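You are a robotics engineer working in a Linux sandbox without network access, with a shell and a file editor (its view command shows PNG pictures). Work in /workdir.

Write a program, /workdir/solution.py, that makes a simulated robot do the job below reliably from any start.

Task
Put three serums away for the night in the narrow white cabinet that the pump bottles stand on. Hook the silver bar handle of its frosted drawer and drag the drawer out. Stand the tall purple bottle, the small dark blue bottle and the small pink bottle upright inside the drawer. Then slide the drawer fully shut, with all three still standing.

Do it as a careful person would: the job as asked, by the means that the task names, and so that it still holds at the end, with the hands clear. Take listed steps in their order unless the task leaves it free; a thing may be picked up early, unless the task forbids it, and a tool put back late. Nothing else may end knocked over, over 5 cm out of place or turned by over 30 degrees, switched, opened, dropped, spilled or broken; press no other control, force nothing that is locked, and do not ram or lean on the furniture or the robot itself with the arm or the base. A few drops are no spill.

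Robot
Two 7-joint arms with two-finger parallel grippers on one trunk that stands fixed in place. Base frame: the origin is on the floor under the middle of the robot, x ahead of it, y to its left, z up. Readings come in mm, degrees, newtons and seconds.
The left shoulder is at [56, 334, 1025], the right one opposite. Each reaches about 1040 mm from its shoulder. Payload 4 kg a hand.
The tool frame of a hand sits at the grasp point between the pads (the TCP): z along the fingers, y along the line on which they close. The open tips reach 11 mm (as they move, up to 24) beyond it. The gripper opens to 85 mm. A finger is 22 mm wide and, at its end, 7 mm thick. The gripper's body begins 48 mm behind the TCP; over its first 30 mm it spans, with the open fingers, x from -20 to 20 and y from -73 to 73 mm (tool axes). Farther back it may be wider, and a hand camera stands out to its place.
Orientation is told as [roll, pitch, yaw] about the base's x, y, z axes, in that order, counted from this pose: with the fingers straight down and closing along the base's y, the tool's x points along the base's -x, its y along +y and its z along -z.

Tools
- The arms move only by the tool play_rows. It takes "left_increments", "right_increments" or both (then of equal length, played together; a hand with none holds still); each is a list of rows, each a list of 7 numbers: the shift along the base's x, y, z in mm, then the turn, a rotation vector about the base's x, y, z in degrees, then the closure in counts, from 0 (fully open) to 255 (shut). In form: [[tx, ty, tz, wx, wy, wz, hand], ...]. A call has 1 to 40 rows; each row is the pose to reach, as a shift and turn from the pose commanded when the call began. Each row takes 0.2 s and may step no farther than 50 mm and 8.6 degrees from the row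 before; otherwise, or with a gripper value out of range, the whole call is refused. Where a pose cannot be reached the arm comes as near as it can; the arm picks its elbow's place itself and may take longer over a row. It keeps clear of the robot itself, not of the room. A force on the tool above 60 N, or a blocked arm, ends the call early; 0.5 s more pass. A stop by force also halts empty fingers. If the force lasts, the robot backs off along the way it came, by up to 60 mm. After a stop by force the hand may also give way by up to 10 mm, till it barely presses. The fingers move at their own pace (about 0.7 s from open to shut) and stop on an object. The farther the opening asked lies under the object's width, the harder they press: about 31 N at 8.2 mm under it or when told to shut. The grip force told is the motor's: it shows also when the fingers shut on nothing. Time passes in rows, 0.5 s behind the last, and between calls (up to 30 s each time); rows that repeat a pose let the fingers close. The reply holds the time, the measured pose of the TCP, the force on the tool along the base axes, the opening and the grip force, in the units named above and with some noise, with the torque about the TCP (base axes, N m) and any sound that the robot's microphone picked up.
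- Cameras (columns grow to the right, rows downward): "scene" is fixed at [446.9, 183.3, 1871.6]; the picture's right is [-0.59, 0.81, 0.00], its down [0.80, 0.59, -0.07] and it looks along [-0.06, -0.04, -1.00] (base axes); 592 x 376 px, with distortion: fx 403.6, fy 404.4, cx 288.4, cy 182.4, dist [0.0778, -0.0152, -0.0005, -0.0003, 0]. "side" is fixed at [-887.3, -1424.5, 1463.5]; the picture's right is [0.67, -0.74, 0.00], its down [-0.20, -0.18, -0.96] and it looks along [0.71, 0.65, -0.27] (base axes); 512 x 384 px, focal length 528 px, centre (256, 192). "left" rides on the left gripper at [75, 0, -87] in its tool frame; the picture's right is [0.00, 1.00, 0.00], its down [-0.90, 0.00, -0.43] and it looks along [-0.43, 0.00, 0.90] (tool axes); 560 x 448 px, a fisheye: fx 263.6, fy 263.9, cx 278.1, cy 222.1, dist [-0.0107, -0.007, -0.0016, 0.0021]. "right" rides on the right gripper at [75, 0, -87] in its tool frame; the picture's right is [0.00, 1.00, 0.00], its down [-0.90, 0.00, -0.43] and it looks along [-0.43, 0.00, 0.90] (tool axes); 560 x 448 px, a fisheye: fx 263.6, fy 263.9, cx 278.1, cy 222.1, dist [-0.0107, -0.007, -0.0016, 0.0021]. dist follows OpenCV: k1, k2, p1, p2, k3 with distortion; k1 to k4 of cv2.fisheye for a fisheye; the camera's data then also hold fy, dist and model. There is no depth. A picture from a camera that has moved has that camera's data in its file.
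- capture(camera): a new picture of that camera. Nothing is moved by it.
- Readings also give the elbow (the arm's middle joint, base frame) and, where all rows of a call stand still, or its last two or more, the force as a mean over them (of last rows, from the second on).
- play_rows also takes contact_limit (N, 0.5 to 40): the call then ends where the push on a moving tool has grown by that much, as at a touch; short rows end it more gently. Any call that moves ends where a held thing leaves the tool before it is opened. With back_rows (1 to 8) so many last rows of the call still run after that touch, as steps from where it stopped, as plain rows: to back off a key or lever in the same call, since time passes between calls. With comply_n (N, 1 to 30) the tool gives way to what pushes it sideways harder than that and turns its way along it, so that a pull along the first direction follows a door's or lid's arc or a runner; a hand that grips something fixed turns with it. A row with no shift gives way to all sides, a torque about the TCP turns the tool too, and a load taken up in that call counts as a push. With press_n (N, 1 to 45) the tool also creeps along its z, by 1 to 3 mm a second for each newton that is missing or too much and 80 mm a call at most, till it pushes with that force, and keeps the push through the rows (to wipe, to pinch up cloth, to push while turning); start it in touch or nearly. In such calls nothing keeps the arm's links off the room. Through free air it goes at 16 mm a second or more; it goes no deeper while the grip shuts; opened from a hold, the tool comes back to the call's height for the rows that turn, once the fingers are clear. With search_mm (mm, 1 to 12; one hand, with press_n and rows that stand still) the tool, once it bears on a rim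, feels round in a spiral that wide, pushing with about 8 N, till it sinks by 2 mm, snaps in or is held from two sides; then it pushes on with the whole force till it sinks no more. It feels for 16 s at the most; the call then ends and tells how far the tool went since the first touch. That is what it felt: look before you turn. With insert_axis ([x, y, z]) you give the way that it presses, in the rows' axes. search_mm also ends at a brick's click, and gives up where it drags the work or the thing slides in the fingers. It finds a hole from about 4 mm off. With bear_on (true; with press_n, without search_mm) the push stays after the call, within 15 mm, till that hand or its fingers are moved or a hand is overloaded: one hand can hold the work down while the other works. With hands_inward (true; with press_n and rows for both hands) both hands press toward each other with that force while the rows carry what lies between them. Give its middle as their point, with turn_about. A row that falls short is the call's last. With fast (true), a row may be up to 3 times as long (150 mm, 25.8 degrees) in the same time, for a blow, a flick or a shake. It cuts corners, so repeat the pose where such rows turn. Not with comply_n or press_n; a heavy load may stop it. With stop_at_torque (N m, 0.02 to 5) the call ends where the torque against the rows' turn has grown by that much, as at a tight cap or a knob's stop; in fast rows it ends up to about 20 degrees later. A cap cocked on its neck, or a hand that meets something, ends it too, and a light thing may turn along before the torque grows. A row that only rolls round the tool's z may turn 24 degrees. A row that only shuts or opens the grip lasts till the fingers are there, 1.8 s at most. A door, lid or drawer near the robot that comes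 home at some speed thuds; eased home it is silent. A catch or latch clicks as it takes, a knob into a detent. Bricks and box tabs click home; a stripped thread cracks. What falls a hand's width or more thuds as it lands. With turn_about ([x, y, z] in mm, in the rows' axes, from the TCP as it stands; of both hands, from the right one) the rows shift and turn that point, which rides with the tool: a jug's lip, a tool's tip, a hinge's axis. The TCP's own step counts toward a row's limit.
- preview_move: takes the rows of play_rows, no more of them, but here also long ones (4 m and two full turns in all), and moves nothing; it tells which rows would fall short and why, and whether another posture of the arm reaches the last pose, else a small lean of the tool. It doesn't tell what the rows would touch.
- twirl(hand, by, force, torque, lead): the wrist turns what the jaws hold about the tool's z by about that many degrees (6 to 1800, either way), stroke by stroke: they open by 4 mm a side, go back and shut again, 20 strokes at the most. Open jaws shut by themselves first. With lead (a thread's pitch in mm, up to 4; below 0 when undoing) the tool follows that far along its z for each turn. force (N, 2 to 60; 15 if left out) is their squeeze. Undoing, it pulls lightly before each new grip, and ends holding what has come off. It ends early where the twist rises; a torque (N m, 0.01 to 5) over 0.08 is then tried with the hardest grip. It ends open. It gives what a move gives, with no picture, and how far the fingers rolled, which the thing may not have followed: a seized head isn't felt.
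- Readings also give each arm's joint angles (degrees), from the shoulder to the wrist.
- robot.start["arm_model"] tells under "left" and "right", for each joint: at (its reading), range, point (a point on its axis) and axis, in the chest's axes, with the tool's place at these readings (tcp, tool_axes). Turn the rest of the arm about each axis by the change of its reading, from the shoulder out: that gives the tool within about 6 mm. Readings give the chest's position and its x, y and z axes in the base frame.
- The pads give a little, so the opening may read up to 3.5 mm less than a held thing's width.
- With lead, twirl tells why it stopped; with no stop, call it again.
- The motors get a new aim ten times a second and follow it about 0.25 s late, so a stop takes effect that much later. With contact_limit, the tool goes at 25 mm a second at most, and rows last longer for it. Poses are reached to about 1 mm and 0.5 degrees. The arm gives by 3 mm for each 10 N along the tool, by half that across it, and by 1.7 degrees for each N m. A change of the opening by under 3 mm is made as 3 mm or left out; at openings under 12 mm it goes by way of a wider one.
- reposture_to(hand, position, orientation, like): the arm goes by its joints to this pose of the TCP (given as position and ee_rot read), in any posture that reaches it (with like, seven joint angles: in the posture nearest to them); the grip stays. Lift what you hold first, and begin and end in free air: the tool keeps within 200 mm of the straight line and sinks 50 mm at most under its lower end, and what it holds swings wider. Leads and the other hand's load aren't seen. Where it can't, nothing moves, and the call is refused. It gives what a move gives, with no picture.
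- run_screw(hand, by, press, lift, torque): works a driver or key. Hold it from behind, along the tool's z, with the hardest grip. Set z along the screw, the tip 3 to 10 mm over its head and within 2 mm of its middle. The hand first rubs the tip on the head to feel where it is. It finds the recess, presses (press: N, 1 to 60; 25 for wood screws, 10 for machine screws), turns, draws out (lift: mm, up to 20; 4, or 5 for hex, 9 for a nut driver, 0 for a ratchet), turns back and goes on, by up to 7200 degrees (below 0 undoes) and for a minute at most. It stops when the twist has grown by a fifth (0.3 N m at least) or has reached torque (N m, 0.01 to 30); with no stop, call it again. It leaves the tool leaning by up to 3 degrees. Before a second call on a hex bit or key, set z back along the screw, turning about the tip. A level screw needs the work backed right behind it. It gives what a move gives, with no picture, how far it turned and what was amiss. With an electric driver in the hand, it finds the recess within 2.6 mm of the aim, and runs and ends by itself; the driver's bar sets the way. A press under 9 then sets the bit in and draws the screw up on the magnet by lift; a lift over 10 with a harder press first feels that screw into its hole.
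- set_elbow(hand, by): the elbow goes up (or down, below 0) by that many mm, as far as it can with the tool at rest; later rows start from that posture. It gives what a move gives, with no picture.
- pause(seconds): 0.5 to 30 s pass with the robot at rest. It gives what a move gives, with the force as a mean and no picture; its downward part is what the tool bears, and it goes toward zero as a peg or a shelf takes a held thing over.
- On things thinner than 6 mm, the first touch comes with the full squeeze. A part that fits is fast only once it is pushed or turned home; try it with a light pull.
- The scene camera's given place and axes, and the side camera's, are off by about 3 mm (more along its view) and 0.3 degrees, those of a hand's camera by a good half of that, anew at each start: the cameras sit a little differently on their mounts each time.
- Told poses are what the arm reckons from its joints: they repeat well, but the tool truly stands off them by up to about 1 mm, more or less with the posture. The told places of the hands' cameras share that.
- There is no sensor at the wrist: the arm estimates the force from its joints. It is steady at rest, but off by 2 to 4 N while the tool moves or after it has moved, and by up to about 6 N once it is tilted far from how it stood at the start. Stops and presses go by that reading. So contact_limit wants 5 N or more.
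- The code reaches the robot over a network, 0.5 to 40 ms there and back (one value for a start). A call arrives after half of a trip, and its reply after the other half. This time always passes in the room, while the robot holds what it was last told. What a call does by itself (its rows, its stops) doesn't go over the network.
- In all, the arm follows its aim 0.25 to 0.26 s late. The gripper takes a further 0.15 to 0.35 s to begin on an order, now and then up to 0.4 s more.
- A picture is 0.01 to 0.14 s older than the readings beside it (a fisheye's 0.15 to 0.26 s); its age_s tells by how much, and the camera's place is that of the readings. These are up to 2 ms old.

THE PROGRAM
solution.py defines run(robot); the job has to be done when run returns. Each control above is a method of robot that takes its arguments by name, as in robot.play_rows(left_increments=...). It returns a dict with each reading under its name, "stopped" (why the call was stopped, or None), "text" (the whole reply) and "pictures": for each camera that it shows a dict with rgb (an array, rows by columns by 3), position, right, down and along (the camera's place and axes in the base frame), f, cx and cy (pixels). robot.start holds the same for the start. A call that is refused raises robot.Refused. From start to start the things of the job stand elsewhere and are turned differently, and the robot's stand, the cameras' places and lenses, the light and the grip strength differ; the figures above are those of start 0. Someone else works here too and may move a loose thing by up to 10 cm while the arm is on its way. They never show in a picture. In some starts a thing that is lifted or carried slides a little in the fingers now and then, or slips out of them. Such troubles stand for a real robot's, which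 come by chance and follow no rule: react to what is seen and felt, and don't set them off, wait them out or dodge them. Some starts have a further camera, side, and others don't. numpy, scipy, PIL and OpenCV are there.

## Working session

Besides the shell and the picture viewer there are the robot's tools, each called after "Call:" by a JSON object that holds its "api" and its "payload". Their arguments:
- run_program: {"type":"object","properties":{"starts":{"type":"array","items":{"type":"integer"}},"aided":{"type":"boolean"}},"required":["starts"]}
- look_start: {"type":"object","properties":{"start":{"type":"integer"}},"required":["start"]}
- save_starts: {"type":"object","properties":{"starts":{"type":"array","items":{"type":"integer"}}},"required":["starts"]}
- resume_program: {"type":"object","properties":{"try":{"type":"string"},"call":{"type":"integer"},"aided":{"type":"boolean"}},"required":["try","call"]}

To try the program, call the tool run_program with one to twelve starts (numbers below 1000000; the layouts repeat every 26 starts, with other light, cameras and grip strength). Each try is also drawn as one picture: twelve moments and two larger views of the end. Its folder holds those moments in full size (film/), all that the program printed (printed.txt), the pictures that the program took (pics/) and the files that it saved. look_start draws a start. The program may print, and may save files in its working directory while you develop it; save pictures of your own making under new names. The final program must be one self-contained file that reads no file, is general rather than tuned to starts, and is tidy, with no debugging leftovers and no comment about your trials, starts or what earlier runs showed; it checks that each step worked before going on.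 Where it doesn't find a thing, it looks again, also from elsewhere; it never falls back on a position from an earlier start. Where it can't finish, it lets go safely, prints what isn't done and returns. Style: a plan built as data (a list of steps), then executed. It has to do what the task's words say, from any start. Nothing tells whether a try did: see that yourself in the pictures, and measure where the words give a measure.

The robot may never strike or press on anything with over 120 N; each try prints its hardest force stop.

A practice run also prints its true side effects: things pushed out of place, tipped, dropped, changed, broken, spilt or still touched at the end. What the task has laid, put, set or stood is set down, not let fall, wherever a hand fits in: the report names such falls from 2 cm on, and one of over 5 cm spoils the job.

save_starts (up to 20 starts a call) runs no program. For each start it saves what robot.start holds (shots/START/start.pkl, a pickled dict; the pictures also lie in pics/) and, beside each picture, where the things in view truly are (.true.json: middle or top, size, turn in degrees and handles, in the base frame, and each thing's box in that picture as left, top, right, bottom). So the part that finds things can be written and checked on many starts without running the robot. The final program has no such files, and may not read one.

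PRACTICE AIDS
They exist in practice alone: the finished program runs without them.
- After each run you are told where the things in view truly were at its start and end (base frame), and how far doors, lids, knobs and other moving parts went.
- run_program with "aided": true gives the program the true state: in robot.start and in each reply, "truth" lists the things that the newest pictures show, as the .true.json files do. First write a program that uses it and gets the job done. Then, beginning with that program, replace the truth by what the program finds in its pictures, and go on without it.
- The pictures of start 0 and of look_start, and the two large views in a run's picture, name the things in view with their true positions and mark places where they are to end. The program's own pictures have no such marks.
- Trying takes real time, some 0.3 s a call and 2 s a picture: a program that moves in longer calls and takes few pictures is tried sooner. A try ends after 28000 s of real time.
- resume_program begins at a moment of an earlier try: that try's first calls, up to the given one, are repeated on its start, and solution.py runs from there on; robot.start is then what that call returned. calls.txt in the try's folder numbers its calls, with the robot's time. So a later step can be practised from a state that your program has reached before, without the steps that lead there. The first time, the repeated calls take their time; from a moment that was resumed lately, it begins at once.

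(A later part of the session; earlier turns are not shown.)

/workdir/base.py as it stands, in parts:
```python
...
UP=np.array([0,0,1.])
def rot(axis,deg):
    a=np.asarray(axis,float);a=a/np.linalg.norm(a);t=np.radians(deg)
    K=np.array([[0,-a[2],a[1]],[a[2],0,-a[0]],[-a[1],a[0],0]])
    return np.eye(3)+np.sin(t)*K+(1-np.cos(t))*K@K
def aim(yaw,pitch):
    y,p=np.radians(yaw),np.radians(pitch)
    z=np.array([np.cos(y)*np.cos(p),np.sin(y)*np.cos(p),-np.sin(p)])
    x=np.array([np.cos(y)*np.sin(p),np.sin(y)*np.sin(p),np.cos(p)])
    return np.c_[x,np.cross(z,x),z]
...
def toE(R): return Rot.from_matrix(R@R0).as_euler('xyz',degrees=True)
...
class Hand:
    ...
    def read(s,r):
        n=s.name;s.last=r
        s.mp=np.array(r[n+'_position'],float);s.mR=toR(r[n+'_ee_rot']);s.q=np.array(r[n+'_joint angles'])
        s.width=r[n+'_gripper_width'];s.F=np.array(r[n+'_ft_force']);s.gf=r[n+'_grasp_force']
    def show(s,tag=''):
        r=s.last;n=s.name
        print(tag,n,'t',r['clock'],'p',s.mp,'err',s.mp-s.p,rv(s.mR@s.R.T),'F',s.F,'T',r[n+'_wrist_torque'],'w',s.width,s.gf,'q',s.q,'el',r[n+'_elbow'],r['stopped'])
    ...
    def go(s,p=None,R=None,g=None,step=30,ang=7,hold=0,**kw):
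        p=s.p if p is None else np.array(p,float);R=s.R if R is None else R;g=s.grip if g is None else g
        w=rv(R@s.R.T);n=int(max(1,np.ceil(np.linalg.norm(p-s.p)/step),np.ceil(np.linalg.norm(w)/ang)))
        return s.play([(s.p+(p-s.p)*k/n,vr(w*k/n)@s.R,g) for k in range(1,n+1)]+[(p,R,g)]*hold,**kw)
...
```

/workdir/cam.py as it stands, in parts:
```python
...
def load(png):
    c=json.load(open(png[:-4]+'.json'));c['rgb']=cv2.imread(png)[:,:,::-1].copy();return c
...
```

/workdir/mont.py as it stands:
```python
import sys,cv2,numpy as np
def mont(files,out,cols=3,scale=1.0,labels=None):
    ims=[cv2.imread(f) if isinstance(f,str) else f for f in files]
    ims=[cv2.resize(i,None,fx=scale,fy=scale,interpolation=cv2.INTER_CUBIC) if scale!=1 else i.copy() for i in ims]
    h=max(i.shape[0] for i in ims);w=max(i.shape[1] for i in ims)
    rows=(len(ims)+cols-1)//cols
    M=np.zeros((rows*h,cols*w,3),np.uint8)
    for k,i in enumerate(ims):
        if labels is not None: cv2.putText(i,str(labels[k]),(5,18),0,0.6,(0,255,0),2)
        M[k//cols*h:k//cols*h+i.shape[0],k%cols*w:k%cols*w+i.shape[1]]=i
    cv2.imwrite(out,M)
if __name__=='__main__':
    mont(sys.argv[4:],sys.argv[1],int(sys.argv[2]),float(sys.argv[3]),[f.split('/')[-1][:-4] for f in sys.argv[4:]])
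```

View /workdir/tmp/a.png

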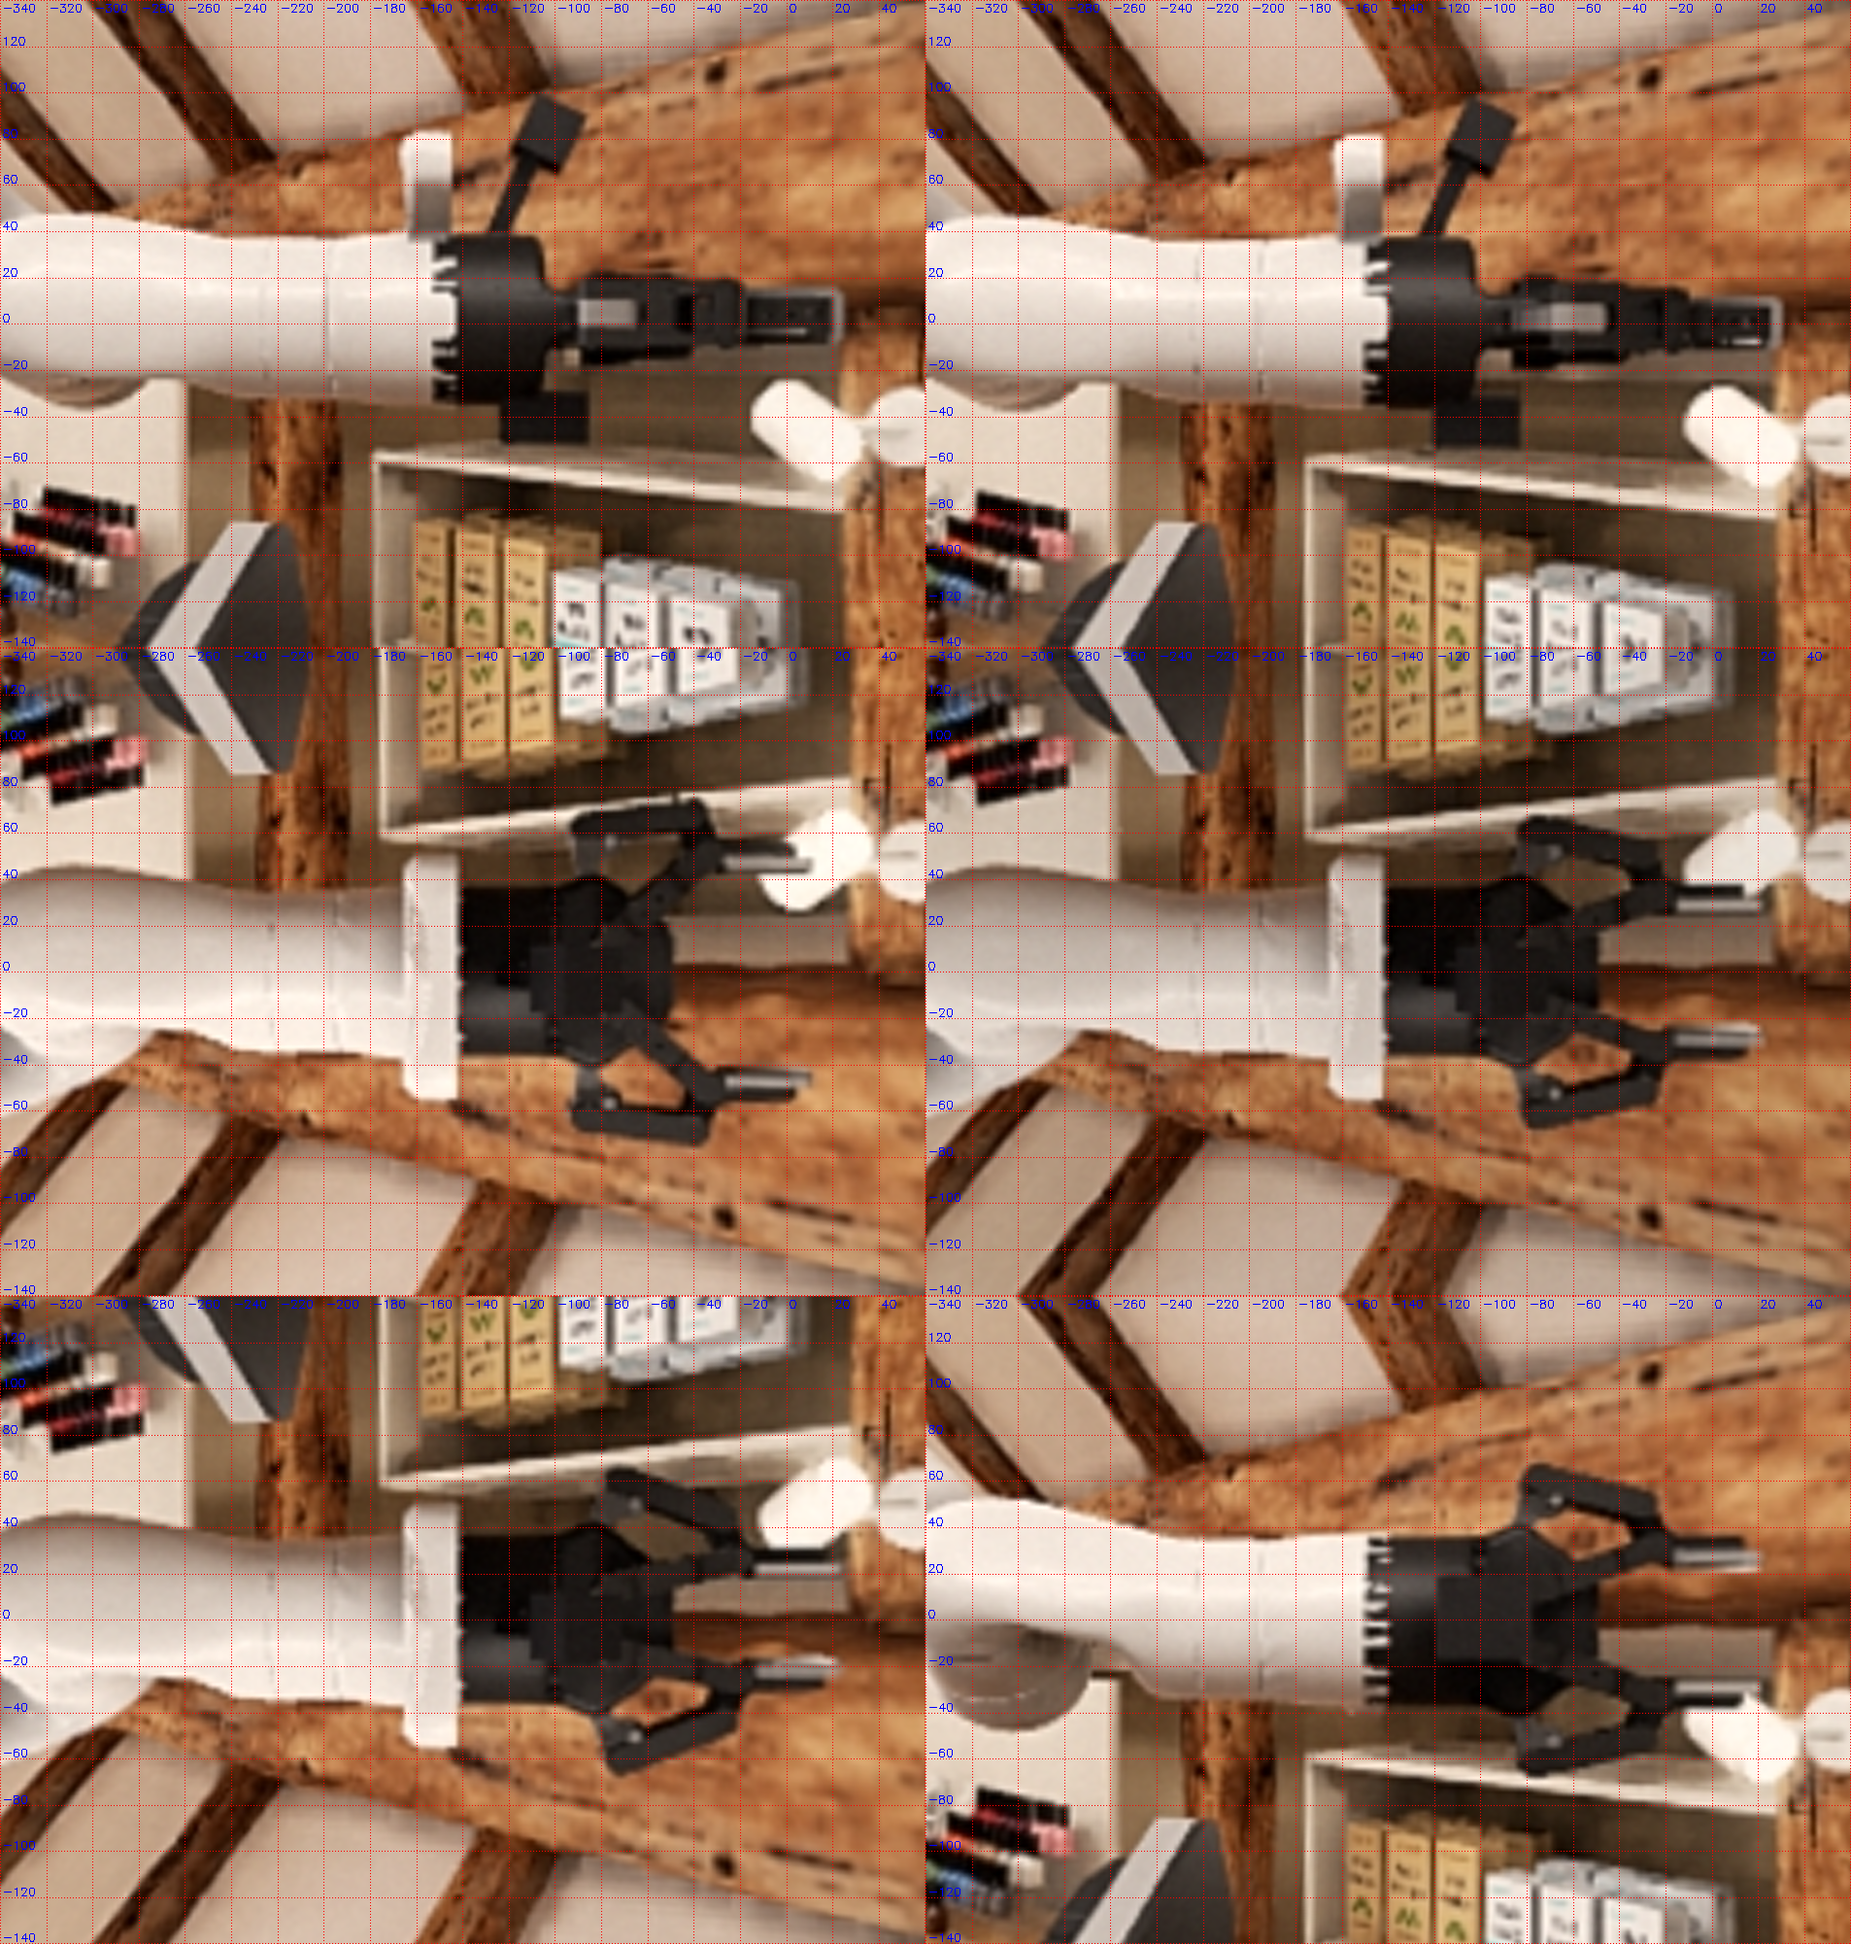

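```bash
cd /workdir; cat > tmp/lay.py <<'E'
import sys;sys.path.insert(0,'.')
from cam import *
import glob
np.set_printoptions(precision=0,suppress=True,linewidth=200)
seen={};lay={}
def add(th,h):
    for t in th:
        if 'bottle' in t['name'] and 'cap' not in t['name'] and t['foot_top_z'][0]==900:
            d=np.array(t['centre'])-h;k=(t['name'],t['size'][0],t['size'][2])
            seen.setdefault(k+(round(d@A/10),round(d@B/10)),(round(d@A),round(d@B)))
for i in range(26):
    th=sum([json.load(open(f))['things'] for f in glob.glob(f'shots/{i}/pics/*.true.json')],[])
    h=np.array([t for t in th if t['name']=='serum cabinet drawer'][0]['handles'][0]);L={}
    for t in th:
        if t['name']=='serum bottle' and t['size'][2] in(164,109,116):
            d=np.array(t['centre'])-h;L[{164:'purple',109:'blue',116:'pink'}[t['size'][2]]]=(round(d@A),round(d@B))
    add([t for t in th if t.get('size',[0,0,0])[-1] not in (164,109,116)],h)
    lay[i]=(h[:2].tolist(),L);print(i,h[:2],{k:L[k] for k in('purple','blue','pink')})
for run,s in(('003_start4',4),('007_start11',11),('005_start5',5)):
    for r in pickle.load(open(f'runs/{run}/log.pkl','rb')):
        add([t for t in r['truth'] if t.get('size',[0,0,0])[-1] not in (164,109,116)],np.array(lay[s][0]+[655]))
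for k,v in sorted(seen.items(),key=lambda x:x[1]):print(k[:3],v)
pickle.dump(lay,open('tmp/lay.pkl','wb'))
E
python3 tmp/lay.py
```

```text
0 [689.  32.] {'purple': (64, 104), 'blue': (70, 46), 'pink': (98, -155)}
1 [689.  32.] {'purple': (82, 106), 'blue': (142, -5), 'pink': (97, -45)}
2 [795.  -3.] {'purple': (93, 146), 'blue': (70, 59), 'pink': (89, -130)}
3 [760.  32.] {'purple': (47, -117), 'blue': (145, -5), 'pink': (87, 98)}
4 [760.  32.] {'purple': (107, 138), 'blue': (102, -6), 'pink': (83, -70)}
5 [689.  32.] {'purple': (103, -64), 'blue': (36, -5), 'pink': (125, 108)}
6 [760.  32.] {'purple': (40, -81), 'blue': (142, -5), 'pink': (105, -147)}
7 [725.  67.] {'purple': (51, 154), 'blue': (70, 64), 'pink': (109, -18)}
8 [760.  32.] {'purple': (93, -57), 'blue': (136, -5), 'pink': (149, 112)}
9 [760.  32.] {'purple': (141, 60), 'blue': (127, -5), 'pink': (39, -107)}
10 [760.  32.] {'purple': (97, 148), 'blue': (70, 46), 'pink': (152, -47)}
11 [795.  67.] {'purple': (102, 140), 'blue': (28, -5), 'pink': (94, -22)}
12 [760. 103.] {'purple': (80, 112), 'blue': (33, -6), 'pink': (112, -48)}
13 [760. -39.] {'purple': (57, -129), 'blue': (136, -5), 'pink': (35, 66)}
14 [760.  32.] {'purple': (122, -48), 'blue': (37, -5), 'pink': (30, -142)}
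15 [760. -39.] {'purple': (47, 158), 'blue': (141, -5), 'pink': (136, -151)}
16 [795.  67.] {'purple': (64, -60), 'blue': (110, -6), 'pink': (82, -140)}
17 [725.  67.] {'purple': (104, -15), 'blue': (70, 47), 'pink': (25, -74)}
18 [760.  32.] {'purple': (75, -68), 'blue': (70, 47), 'pink': (128, -13)}
19 [795.  67.] {'purple': (88, 112), 'blue': (30, -6), 'pink': (93, -110)}
20 [689.  32.] {'purple': (121, 70), 'blue': (133, -6), 'pink': (81, -117)}
21 [760.  32.] {'purple': (68, 52), 'blue': (29, -5), 'pink': (93, 117)}
22 [760.  32.] {'purple': (43, -50), 'blue': (108, -5), 'pink': (146, 80)}
23 [795.  -4.] {'purple': (156, -98), 'blue': (131, -5), 'pink': (120, 41)}
24 [795.  -3.] {'purple': (120, 140), 'blue': (70, 37), 'pink': (155, -114)}
25 [725.  67.] {'purple': (144, 21), 'blue': (70, 35), 'pink': (78, -114)}
('serum bottle', 30.0, 118.0) (123, 34)
('serum bottle', 30.0, 118.0) (130, 34)
('serum bottle', 30.0, 118.0) (164, 75)
('serum bottle', 30.0, 118.0) (164, 86)
('serum bottle', 30.0, 132.0) (171, -41)
('serum bottle', 30.0, 126.0) (175, 93)
('serum bottle', 37.0, 172.0) (177, -129)
('serum bottle', 30.0, 132.0) (180, -41)
('serum bottle', 30.0, 130.0) (182, 13)
('serum bottle', 30.0, 126.0) (185, 93)
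('serum bottle', 30.0, 130.0) (192, 13)
('serum bottle', 30.0, 118.0) (196, 33)
('serum bottle', 30.0, 126.0) (218, 133)
('serum bottle', 30.0, 126.0) (218, 144)
('serum bottle', 30.0, 118.0) (228, 34)
('serum bottle', 37.0, 172.0) (241, -2)
('serum bottle', 37.0, 172.0) (243, -129)
('toner bottle', 37.0, 172.0) (244, -76)
('serum bottle', 30.0, 132.0) (245, -41)
('serum bottle', 30.0, 126.0) (249, 93)
('serum bottle', 37.0, 172.0) (250, -2)
('serum bottle', 30.0, 130.0) (257, 13)
('serum bottle', 30.0, 126.0) (281, 93)
('cleanser bottle', 37.0, 167.0) (289, 83)
('toner bottle', 37.0, 172.0) (292, -2)
('cleanser bottle', 37.0, 167.0) (298, 83)
('serum bottle', 37.0, 162.0) (347, 87)
('cleanser bottle', 37.0, 167.0) (364, 83)
```

```bash
cd /workdir; cat > ex.py <<'E'
def run(robot):
    L,Rr=Hand(robot,'left'),Hand(robot,'right')
    log=[]
    def cap(c,tag=''):
        r=robot.capture(camera=c);r['tag']=tag;log.append(r);return r
    d=[t for t in robot.start['truth'] if 'handles' in t][0];h=np.array(d['handles'][0]);h[2]=0
    A=np.array([1,1,0])/2**.5;B=np.array([-1,1,0])/2**.5
    def W(a,b,z): return h+A*a+B*b+UP*z
    log.append(dict(robot.start,tag='start'))
    like=[-40,35,-55,110,-20,-40,-20]
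    for H,p,y in ((L,[540,350,1220],-20),(Rr,[560,-250,1220],25)):
        H.go([H.p[0],np.sign(H.p[1])*max(abs(H.p[1]),250),1250]);
        r=robot.reposture_to(hand=H.name,position=p,orientation=[float(x) for x in toE(aim(y,25))],like=like);H.read(r);H.p,H.R=H.mp,H.mR;H.show('home')
        cap(H.name,'home')
    cap('scene','home')
    L.go(W(40,170,1190),aim(-15,35));L.show();cap('left','L2')
    L.go(W(-20,290,1120),aim(-15,10));L.show();cap('left','L1')
    L.go([540,350,1220],aim(-20,25));L.show()
    Rr.go(W(-120,70,1130),aim(30,15));Rr.show();cap('right','R2')
    Rr.go(W(-130,-130,1130),aim(60,15));Rr.show();cap('right','R1')
    Rr.go(W(-150,0,820),aim(45,15));Rr.show();cap('right','front')
    G=aim(45,50)@rot([0,0,1],90)
    Rr.go(W(0,0,655)-G[:,2]*110,G,g=185);Rr.show();cap('right','hook110')
    Rr.go(W(0,0,655)-G[:,2]*50,G,g=185);Rr.show();cap('right','hook50')
    pickle.dump(log,open('log.pkl','wb'))
E
cat base.py ex.py > solution.py
```

```text
(no output)
```

Call:
{"api": "run_program", "payload": {"starts": [0,23,5], "aided": true}}

```text
start 0: the program crashed; ended at 27 s after 10 calls; force stops 0; side effects: none; picture: runs/008_start0/film.png
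truly, at the start (base frame, mm): serum cabinet drawer middle [829.0, 172.0, 647.0], slid to 0.0 (shut 0.0, open 330.0); serum bottle middle [661.0, 151.0, 982.0], turned 42.0 degrees; serum bottle middle [706.0, 114.0, 955.0], turned -135.0 degrees; serum bottle middle [868.0, -8.0, 958.0], turned -64.0 degrees
truly, at the end (base frame, mm): serum cabinet drawer middle [829.0, 172.0, 647.0], slid to 0.0 (shut 0.0, open 330.0); serum bottle middle [661.0, 151.0, 982.0], turned 42.0 degrees; serum bottle middle [706.0, 114.0, 955.0], turned -135.0 degrees; serum bottle middle [868.0, -8.0, 958.0], turned -64.0 degrees; serum bottle cap middle [661.0, 151.0, 1051.0], turned 42.0 degrees; serum bottle cap middle [706.0, 114.0, 1000.0], turned -135.0 degrees; serum bottle cap middle [742.0, 288.0, 1016.0], turned -53.0 degrees; serum bottle middle [745.0, 209.0, 959.0], turned -55.0 degrees; serum bottle middle [742.0, 288.0, 963.0], turned -53.0 degrees; serum bottle middle [804.0, 237.0, 965.0], turned -57.0 degrees; cleanser bottle cap middle [829.0, 361.0, 1053.0], turned -41.0 degrees; serum bottle middle [833.0, 190.0, 966.0], turned -41.0 degrees; serum bottle middle [855.0, 267.0, 986.0], turned -53.0 degrees; cleanser bottle middle [829.0, 361.0, 984.0], turned -41.0 degrees; serum bottle cap middle [866.0, 405.0, 1048.0], turned -50.0 degrees; toner bottle middle [891.0, 304.0, 986.0], turned -40.0 degrees
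truly, parts that move: serum cabinet drawer slides from 0 (shut) to 330 (open) mm: 0 at the start, 0 to 0 on the way, 0 at the end
home left t 9.2 p [ 539.9  350.3 1220.2] err [0. 0. 0.] [0. 0. 0.] F [-0.2  1.3 -2.8] T [-0.26, -0.16, -0.01] w 85.3 0.1 q [ -98.8   41.9 -120.1  112.9   51.7   27.3  -18.2] el [2.8, 600.9, 1342.0] None
home right t 20.5 p [ 560.1 -250.2 1220. ] err [0. 0. 0.] [0. 0. 0.] F [-1.2  0.9 -1.8] T [0.03, -0.21, -0.5] w 85.3 0.0 q [ -91.5   29.4 -114.6  112.6   43.5   17.4  -18.3] el [40.2, -531.0, 1394.0] None
 left t 22.7 p [ 597.4  179.7 1189.6] err [ 0.3 -0.8 -0.4] [-0.1 -0.1  0.1] F [ 0.1 -0.1 -1.6] T [-0.01, -0.02, 0.01] w 85.3 0.1 q [-59.4  11.  -85.9 102.9  39.6  25.  -34.3] el [88.1, 400.1, 1439.0] None
SHORT clock: 27.4
left_position: [492.0, 215.3, 1132.0]
left_ee_rot: [1.2, 75.6, 166.2]
left_ft_force: [-0.2, 2.0, -1.4]
left_wrist_torque: [0.03, -0.1, -0.02]
left_gripper_width: 85.3
left_grasp_force: 0.1
left_joint angles: [-73.9, 29.1, -114.4, 145.0, 136.7, 49.9, -126.8]
left_elbow: [101.9, 526.0, 1394.9]
left hand out of reach, approached as far as the arm can: row 6 (row 6: joint 4 at its end (1 is at the shoulder); short by 26.0 mm and 4.0 degrees)
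right_position: [560.0, -249.8, 1219.9]
right_ee_rot: [0.2, 64.9, -154.9]
right_ft_force: [-1.3, 1.2, -1.1]
right_wrist_torque: [0.01, -0.04, -0.52]
right_gripper_width: 85.3
right_grasp_force: 0.0
right_joint angles: [-91.6, 29.3, -114.6, 112.6, 43.5, 17.4, -18.3]
right_elbow: [40.0, -529.9, 1395.0]
left joints allow a turn about the tool's z of: [340.0, -80.0]
chest position: [0.2, 0.1, 1024.7]
chest axes: [[1.0, 0.0, 0.0], [0.0, 1.0, 0.0], [0.0, 0.0, 1.0]]
Traceback (most recent call last):
  File "solution.py", line 88, in run
    L.go(W(-20,290,1120),aim(-15,10));L.show();cap('left','L1')
    ~~~~^^^^^^^^^^^^^^^^^^^^^^^^^^^^^
  File "solution.py", line 64, in go
    return s.play([(s.p+(p-s.p)*k/n,vr(w*k/n)@s.R,g) for k in range(1,n+1)]+[(p,R,g)]*hold,**kw)
           ~~~~~~^^^^^^^^^^^^^^^^^^^^^^^^^^^^^^^^^^^^^^^^^^^^^^^^^^^^^^^^^^^^^^^^^^^^^^^^^^^^^^^
  File "solution.py", line 59, in play
    if np.linalg.norm(s.p-s.mp)>10: print('SHORT',r['text']);raise RuntimeError('short')
                                                             ^^^^^^^^^^^^^^^^^^^^^^^^^^^
RuntimeError: short

start 23: the program ran to its end; ended at 43 s after 22 calls; force stops 0; side effects: none; picture: runs/008_start23/film.png
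truly, at the start (base frame, mm): serum cabinet drawer middle [935.0, 136.0, 647.0], slid to 0.0 (shut 0.0, open 330.0); serum bottle middle [974.0, 37.0, 982.0], turned -50.0 degrees; serum bottle middle [891.0, 85.0, 955.0], turned -135.0 degrees; serum bottle middle [851.0, 110.0, 958.0], turned 53.0 degrees
truly, at the end (base frame, mm): serum cabinet drawer middle [935.0, 136.0, 647.0], slid to 0.0 (shut 0.0, open 330.0); serum bottle middle [974.0, 37.0, 982.0], turned -50.0 degrees; serum bottle middle [891.0, 85.0, 955.0], turned -135.0 degrees; serum bottle middle [851.0, 110.0, 958.0], turned 53.0 degrees; serum bottle cap middle [891.0, 85.0, 1000.0], turned -135.0 degrees; serum bottle middle [930.0, 179.0, 959.0], turned -55.0 degrees; navy towel middle [858.0, 48.0, 311.0], its own corners [[895.0, 261.0, 348.0], [717.0, 87.0, 182.0], [888.0, -97.0, 176.0], [1067.0, 81.0, 348.0]], 62% lying open; serum bottle middle [1018.0, 161.0, 966.0], turned -41.0 degrees; serum bottle middle [926.0, 259.0, 963.0], turned -53.0 degrees; serum bottle cap middle [974.0, 37.0, 1051.0], turned -50.0 degrees; serum bottle middle [989.0, 208.0, 965.0], turned -57.0 degrees; serum bottle middle [1078.0, 97.0, 986.0], turned -42.0 degrees; serum bottle cap middle [926.0, 259.0, 1016.0], turned -53.0 degrees
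truly, parts that move: serum cabinet drawer slides from 0 (shut) to 330 (open) mm: 0 at the start, 0 to 0 on the way, 0 at the end
home left t 11.2 p [ 539.7  349.9 1219.7] err [0. 0. 0.] [0. 0. 0.] F [ 1.2  1.7 -2.4] T [-0.2, -0.03, -0.29] w 85.3 0.1 q [ -99.1   41.7 -120.   113.3   51.5   26.6  -17.9] el [1.1, 600.0, 1343.0] None
home right t 22.2 p [ 559.9 -249.6 1219.9] err [0. 0. 0.] [0. 0. 0.] F [ 2.2 -1.  -1.4] T [-0.03, -0.11, 0.14] w 85.3 0.1 q [ -92.    28.9 -114.5  112.7   41.8   16.9  -16.5] el [38.9, -528.0, 1395.8] None
 left t 24.5 p [ 703.2  144.3 1190.5] err [ 0.1 -0.2  0.5] [-0.1  0.3  0.3] F [-0.3  1.3 -0.4] T [-0.06, 0.08, -0.11] w 85.3 0.1 q [-23.9  25.9 -62.4  85.   57.6  35.8 -44. ] el [220.2, 410.9, 1406.1] None
 left t 28.0 p [ 576.5  187.1 1120. ] err [0.7 0.2 0. ] [-0.4  0.1  0. ] F [1.8 3.2 1.4] T [0.04, 0.35, -0.51] w 85.3 0.0 q [ -41.4   25.7  -73.9  137.7  157.2   54.7 -143.9] el [186.1, 454.9, 1406.1] None
 left t 30.1 p [ 540.2  349.3 1220.2] err [ 0.2 -0.7  0.2] [-0.1  0.3  0.3] F [ 2.4  2.2 -2.3] T [-0.25, 0.04, -0.49] w 85.3 0.0 q [-123.8   20.3 -115.9  112.9  142.7  -23.9 -117. ] el [-29.9, 439.0, 1420.9] None
 right t 32.8 p [ 660.7  -39.1 1130.4] err [0.1 0.3 0.4] [0.2 0.2 0.1] F [ 2.3 -0.7 -1. ] T [-0.01, -0.17, 0.22] w 85.3 0.2 q [ -2.9  22.8 -33.1 112.4  -2.8 -26.6  14.5] el [218.9, -344.2, 1414.0] None
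 right t 35.1 p [ 795.6 -188.4 1129.8] err [ 0.6 -0.6 -0.2] [-0.1  0.3 -0. ] F [ 0.8 -1.  -1.1] T [0.02, -0.19, -0.08] w 85.3 0.0 q [-37.8  72.6 -90.9  62.4  19.9  41.4  56.7] el [368.0, -584.0, 1157.0] None
 right t 38.0 p [ 688.4 -110.4  820.6] err [-0.5 -0.3  0.6] [0.3 0.  0.1] F [ 1.   0.1 -2.3] T [0.15, -0.07, -0.09] w 85.3 0.0 q [-37.5  89.8 -62.5 107.5  27.7 -27.5  61.1] el [388.1, -593.0, 1032.0] None
 right t 41.9 p [745.2 -54.4 740.3] err [ 0.2 -0.4  1. ] [ 0.4 -0.1 -0.1] F [ 1.8 -0.3 -0.9] T [0.03, 0.12, -0.03] w 23.9 0.0 q [  9.3  61.9  -8.   81.1 -79.7  14.6  18.8] el [427.1, -276.1, 1224.2] None
 right t 43.0 p [772.2 -27.4 693.6] err [-0.1 -0.7  0.3] [ 0.4 -0.1 -0.1] F [ 1.2  0.7 -0.8] T [-0.03, -0.02, -0.17] w 23.9 0.0 q [ 13.5  69.6  -4.4  71.2 -76.6  16.   12.2] el [445.0, -244.0, 1172.1] None

start 5: the program crashed; ended at 28 s after 10 calls; force stops 0; side effects: none; picture: runs/008_start5/film.png
truly, at the start (base frame, mm): serum cabinet drawer middle [829.0, 172.0, 647.0], slid to 0.0 (shut 0.0, open 330.0); serum bottle middle [807.0, 60.0, 982.0], turned -175.0 degrees; serum bottle middle [718.0, 54.0, 955.0], turned -135.0 degrees; serum bottle middle [701.0, 197.0, 958.0], turned -39.0 degrees; serum bottle cap middle [754.0, 228.0, 1016.0], turned -53.0 degrees; serum bottle cap middle [718.0, 54.0, 1000.0], turned -135.0 degrees; serum bottle middle [754.0, 228.0, 963.0], turned -53.0 degrees; serum bottle middle [757.0, 148.0, 959.0], turned -55.0 degrees; serum bottle cap middle [807.0, 60.0, 1051.0], turned -175.0 degrees
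truly, at the end (base frame, mm): serum cabinet drawer middle [829.0, 172.0, 647.0], slid to 0.0 (shut 0.0, open 330.0); serum bottle middle [807.0, 60.0, 982.0], turned -175.0 degrees; serum bottle middle [718.0, 54.0, 955.0], turned -135.0 degrees; serum bottle middle [701.0, 197.0, 958.0], turned -39.0 degrees; serum bottle cap middle [754.0, 228.0, 1016.0], turned -53.0 degrees; serum bottle cap middle [718.0, 54.0, 1000.0], turned -135.0 degrees; serum bottle middle [754.0, 228.0, 963.0], turned -53.0 degrees; serum bottle middle [757.0, 148.0, 959.0], turned -55.0 degrees; serum bottle cap middle [807.0, 60.0, 1051.0], turned -175.0 degrees; serum bottle middle [816.0, 177.0, 965.0], turned -57.0 degrees; cleanser bottle cap middle [841.0, 301.0, 1053.0], turned -41.0 degrees; cleanser bottle middle [841.0, 301.0, 984.0], turned -41.0 degrees; serum bottle middle [845.0, 130.0, 966.0], turned -41.0 degrees; serum bottle middle [867.0, 207.0, 986.0], turned -53.0 degrees; serum bottle cap middle [879.0, 345.0, 1048.0], turned -50.0 degrees; toner bottle middle [904.0, 243.0, 986.0], turned -40.0 degrees
truly, parts that move: serum cabinet drawer slides from 0 (shut) to 330 (open) mm: 0 at the start, 0 to 0 on the way, 0 at the end
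home left t 10.3 p [ 540.   349.9 1220.4] err [0. 0. 0.] [0. 0. 0.] F [-0.7  1.9 -1.3] T [0.24, -0.11, -0.33] w 85.2 0.0 q [ -99.3   41.4 -120.   113.2   51.2   26.5  -17.8] el [0.9, 598.1, 1343.9] None
home right t 21.4 p [ 560.2 -249.6 1219.6] err [0. 0. 0.] [0. 0. 0.] F [ 4.8 -5.  -0.5] T [0.24, 0.39, 0.65] w 85.2 0.1 q [ -91.3   29.4 -114.6  112.5   43.9   17.7  -18.5] el [40.9, -530.9, 1394.2] None
 left t 23.4 p [ 597.   180.2 1190.5] err [-0.1 -0.3  0.5] [-0.  -0.1 -0. ] F [-2.3  2.1 -2.2] T [0.08, -0.06, -0.09] w 85.2 0.1 q [-60.1  11.5 -87.  102.9  40.6  25.5 -35. ] el [89.1, 402.9, 1438.0] None
SHORT clock: 27.9
left_position: [491.3, 215.8, 1131.7]
left_ee_rot: [1.4, 75.3, 166.5]
left_ft_force: [-1.2, 2.2, 0.2]
left_wrist_torque: [0.26, 0.19, -0.26]
left_gripper_width: 85.2
left_grasp_force: 0.0
left_joint angles: [-75.0, 28.6, -115.1, 144.9, 136.3, 49.0, -126.9]
left_elbow: [97.0, 524.0, 1396.9]
left hand out of reach, approached as far as the arm can: row 6 (row 6: joint 4 at its end (1 is at the shoulder); short by 26.0 mm and 4.0 degrees)
right_position: [560.3, -249.8, 1219.6]
right_ee_rot: [0.5, 64.8, -154.6]
right_ft_force: [4.8, -3.1, 2.9]
right_wrist_torque: [-0.04, 0.7, 0.48]
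right_gripper_width: 85.2
right_grasp_force: 0.0
right_joint angles: [-91.3, 29.4, -114.5, 112.5, 43.9, 17.7, -18.5]
right_elbow: [40.9, -530.9, 1394.2]
left joints allow a turn about the tool's z of: [340.0, -80.0]
chest position: [-0.1, 0.2, 1024.8]
chest axes: [[1.0, 0.0, 0.0], [0.0, 1.0, 0.0], [0.0, 0.0, 1.0]]
Traceback (most recent call last):
  File "solution.py", line 88, in run
    L.go(W(-20,290,1120),aim(-15,10));L.show();cap('left','L1')
    ~~~~^^^^^^^^^^^^^^^^^^^^^^^^^^^^^
  File "solution.py", line 64, in go
    return s.play([(s.p+(p-s.p)*k/n,vr(w*k/n)@s.R,g) for k in range(1,n+1)]+[(p,R,g)]*hold,**kw)
           ~~~~~~^^^^^^^^^^^^^^^^^^^^^^^^^^^^^^^^^^^^^^^^^^^^^^^^^^^^^^^^^^^^^^^^^^^^^^^^^^^^^^^
  File "solution.py", line 59, in play
    if np.linalg.norm(s.p-s.mp)>10: print('SHORT',r['text']);raise RuntimeError('short')
                                                             ^^^^^^^^^^^^^^^^^^^^^^^^^^^
RuntimeError: short
```

```bash
cd /workdir; d=runs/008_start23; python3 mont.py tmp/a.png 4 0.9 $(ls $d/pics/*.png | tail -n +5) runs/008_start0/pics/0{0,1}[1-9]_*t.png
```

```text
(no output)
```

View /workdir/tmp/a.png

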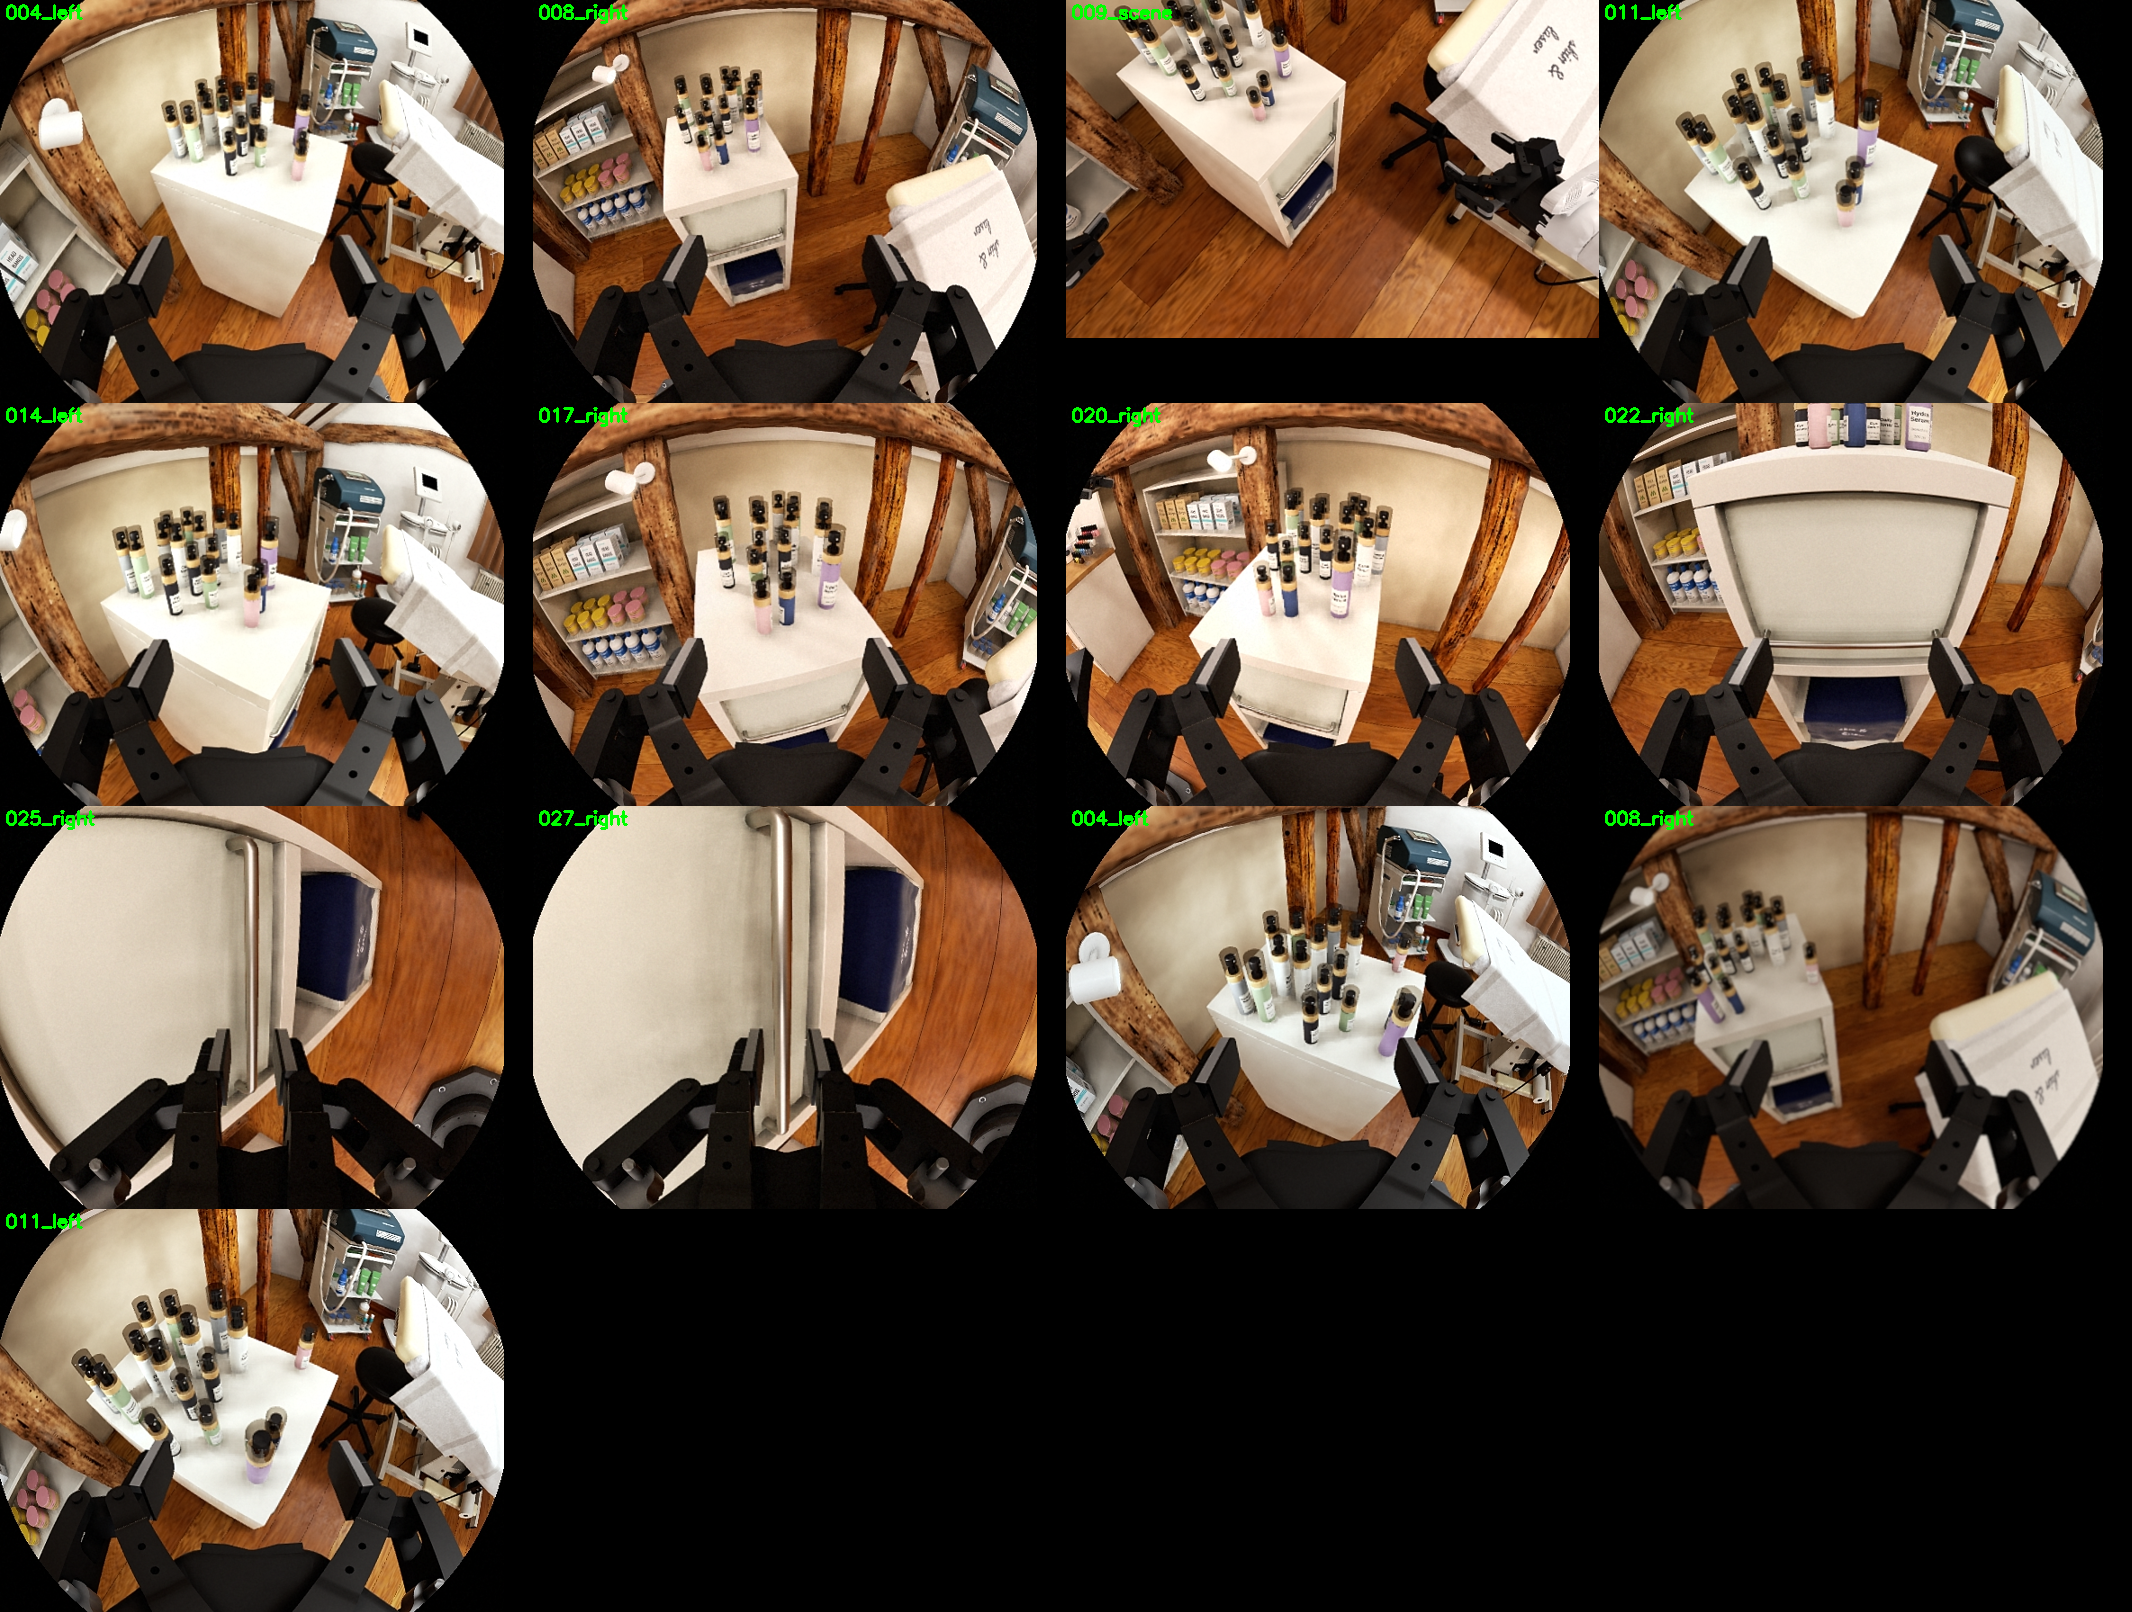

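```bash
cd /workdir; python3 - <<'E'
s=open('ex.py').read()
a=s.index("    L.go(W(40");b=s.index("    G=aim")
s=s[:a]+"""    L.go(W(50,150,1190),aim(-20,35));cap('left','L2')
    L.go([540,350,1220],aim(-20,25))
    Rr.go(W(-90,70,1140),aim(30,18));cap('right','R2')
    Rr.go(W(-100,-130,1130),aim(55,15));cap('right','R1')
    Rr.go(W(-130,-20,1000),aim(45,18));Rr.go(W(-130,0,750),aim(45,20));cap('right','front')
"""+s[b:]
s=s.replace("H.show('home')","").replace("    Rr.go(W(0,0,655)-G[:,2]*110,G,g=185);Rr.show();cap('right','hook110')\n","    Rr.go(W(0,0,655)-G[:,2]*130,G,g=185)\n").replace("*50,G","*60,G")
open('ex.py','w').write(s)
E
cat base.py ex.py > solution.py
```

```text
(no output)
```

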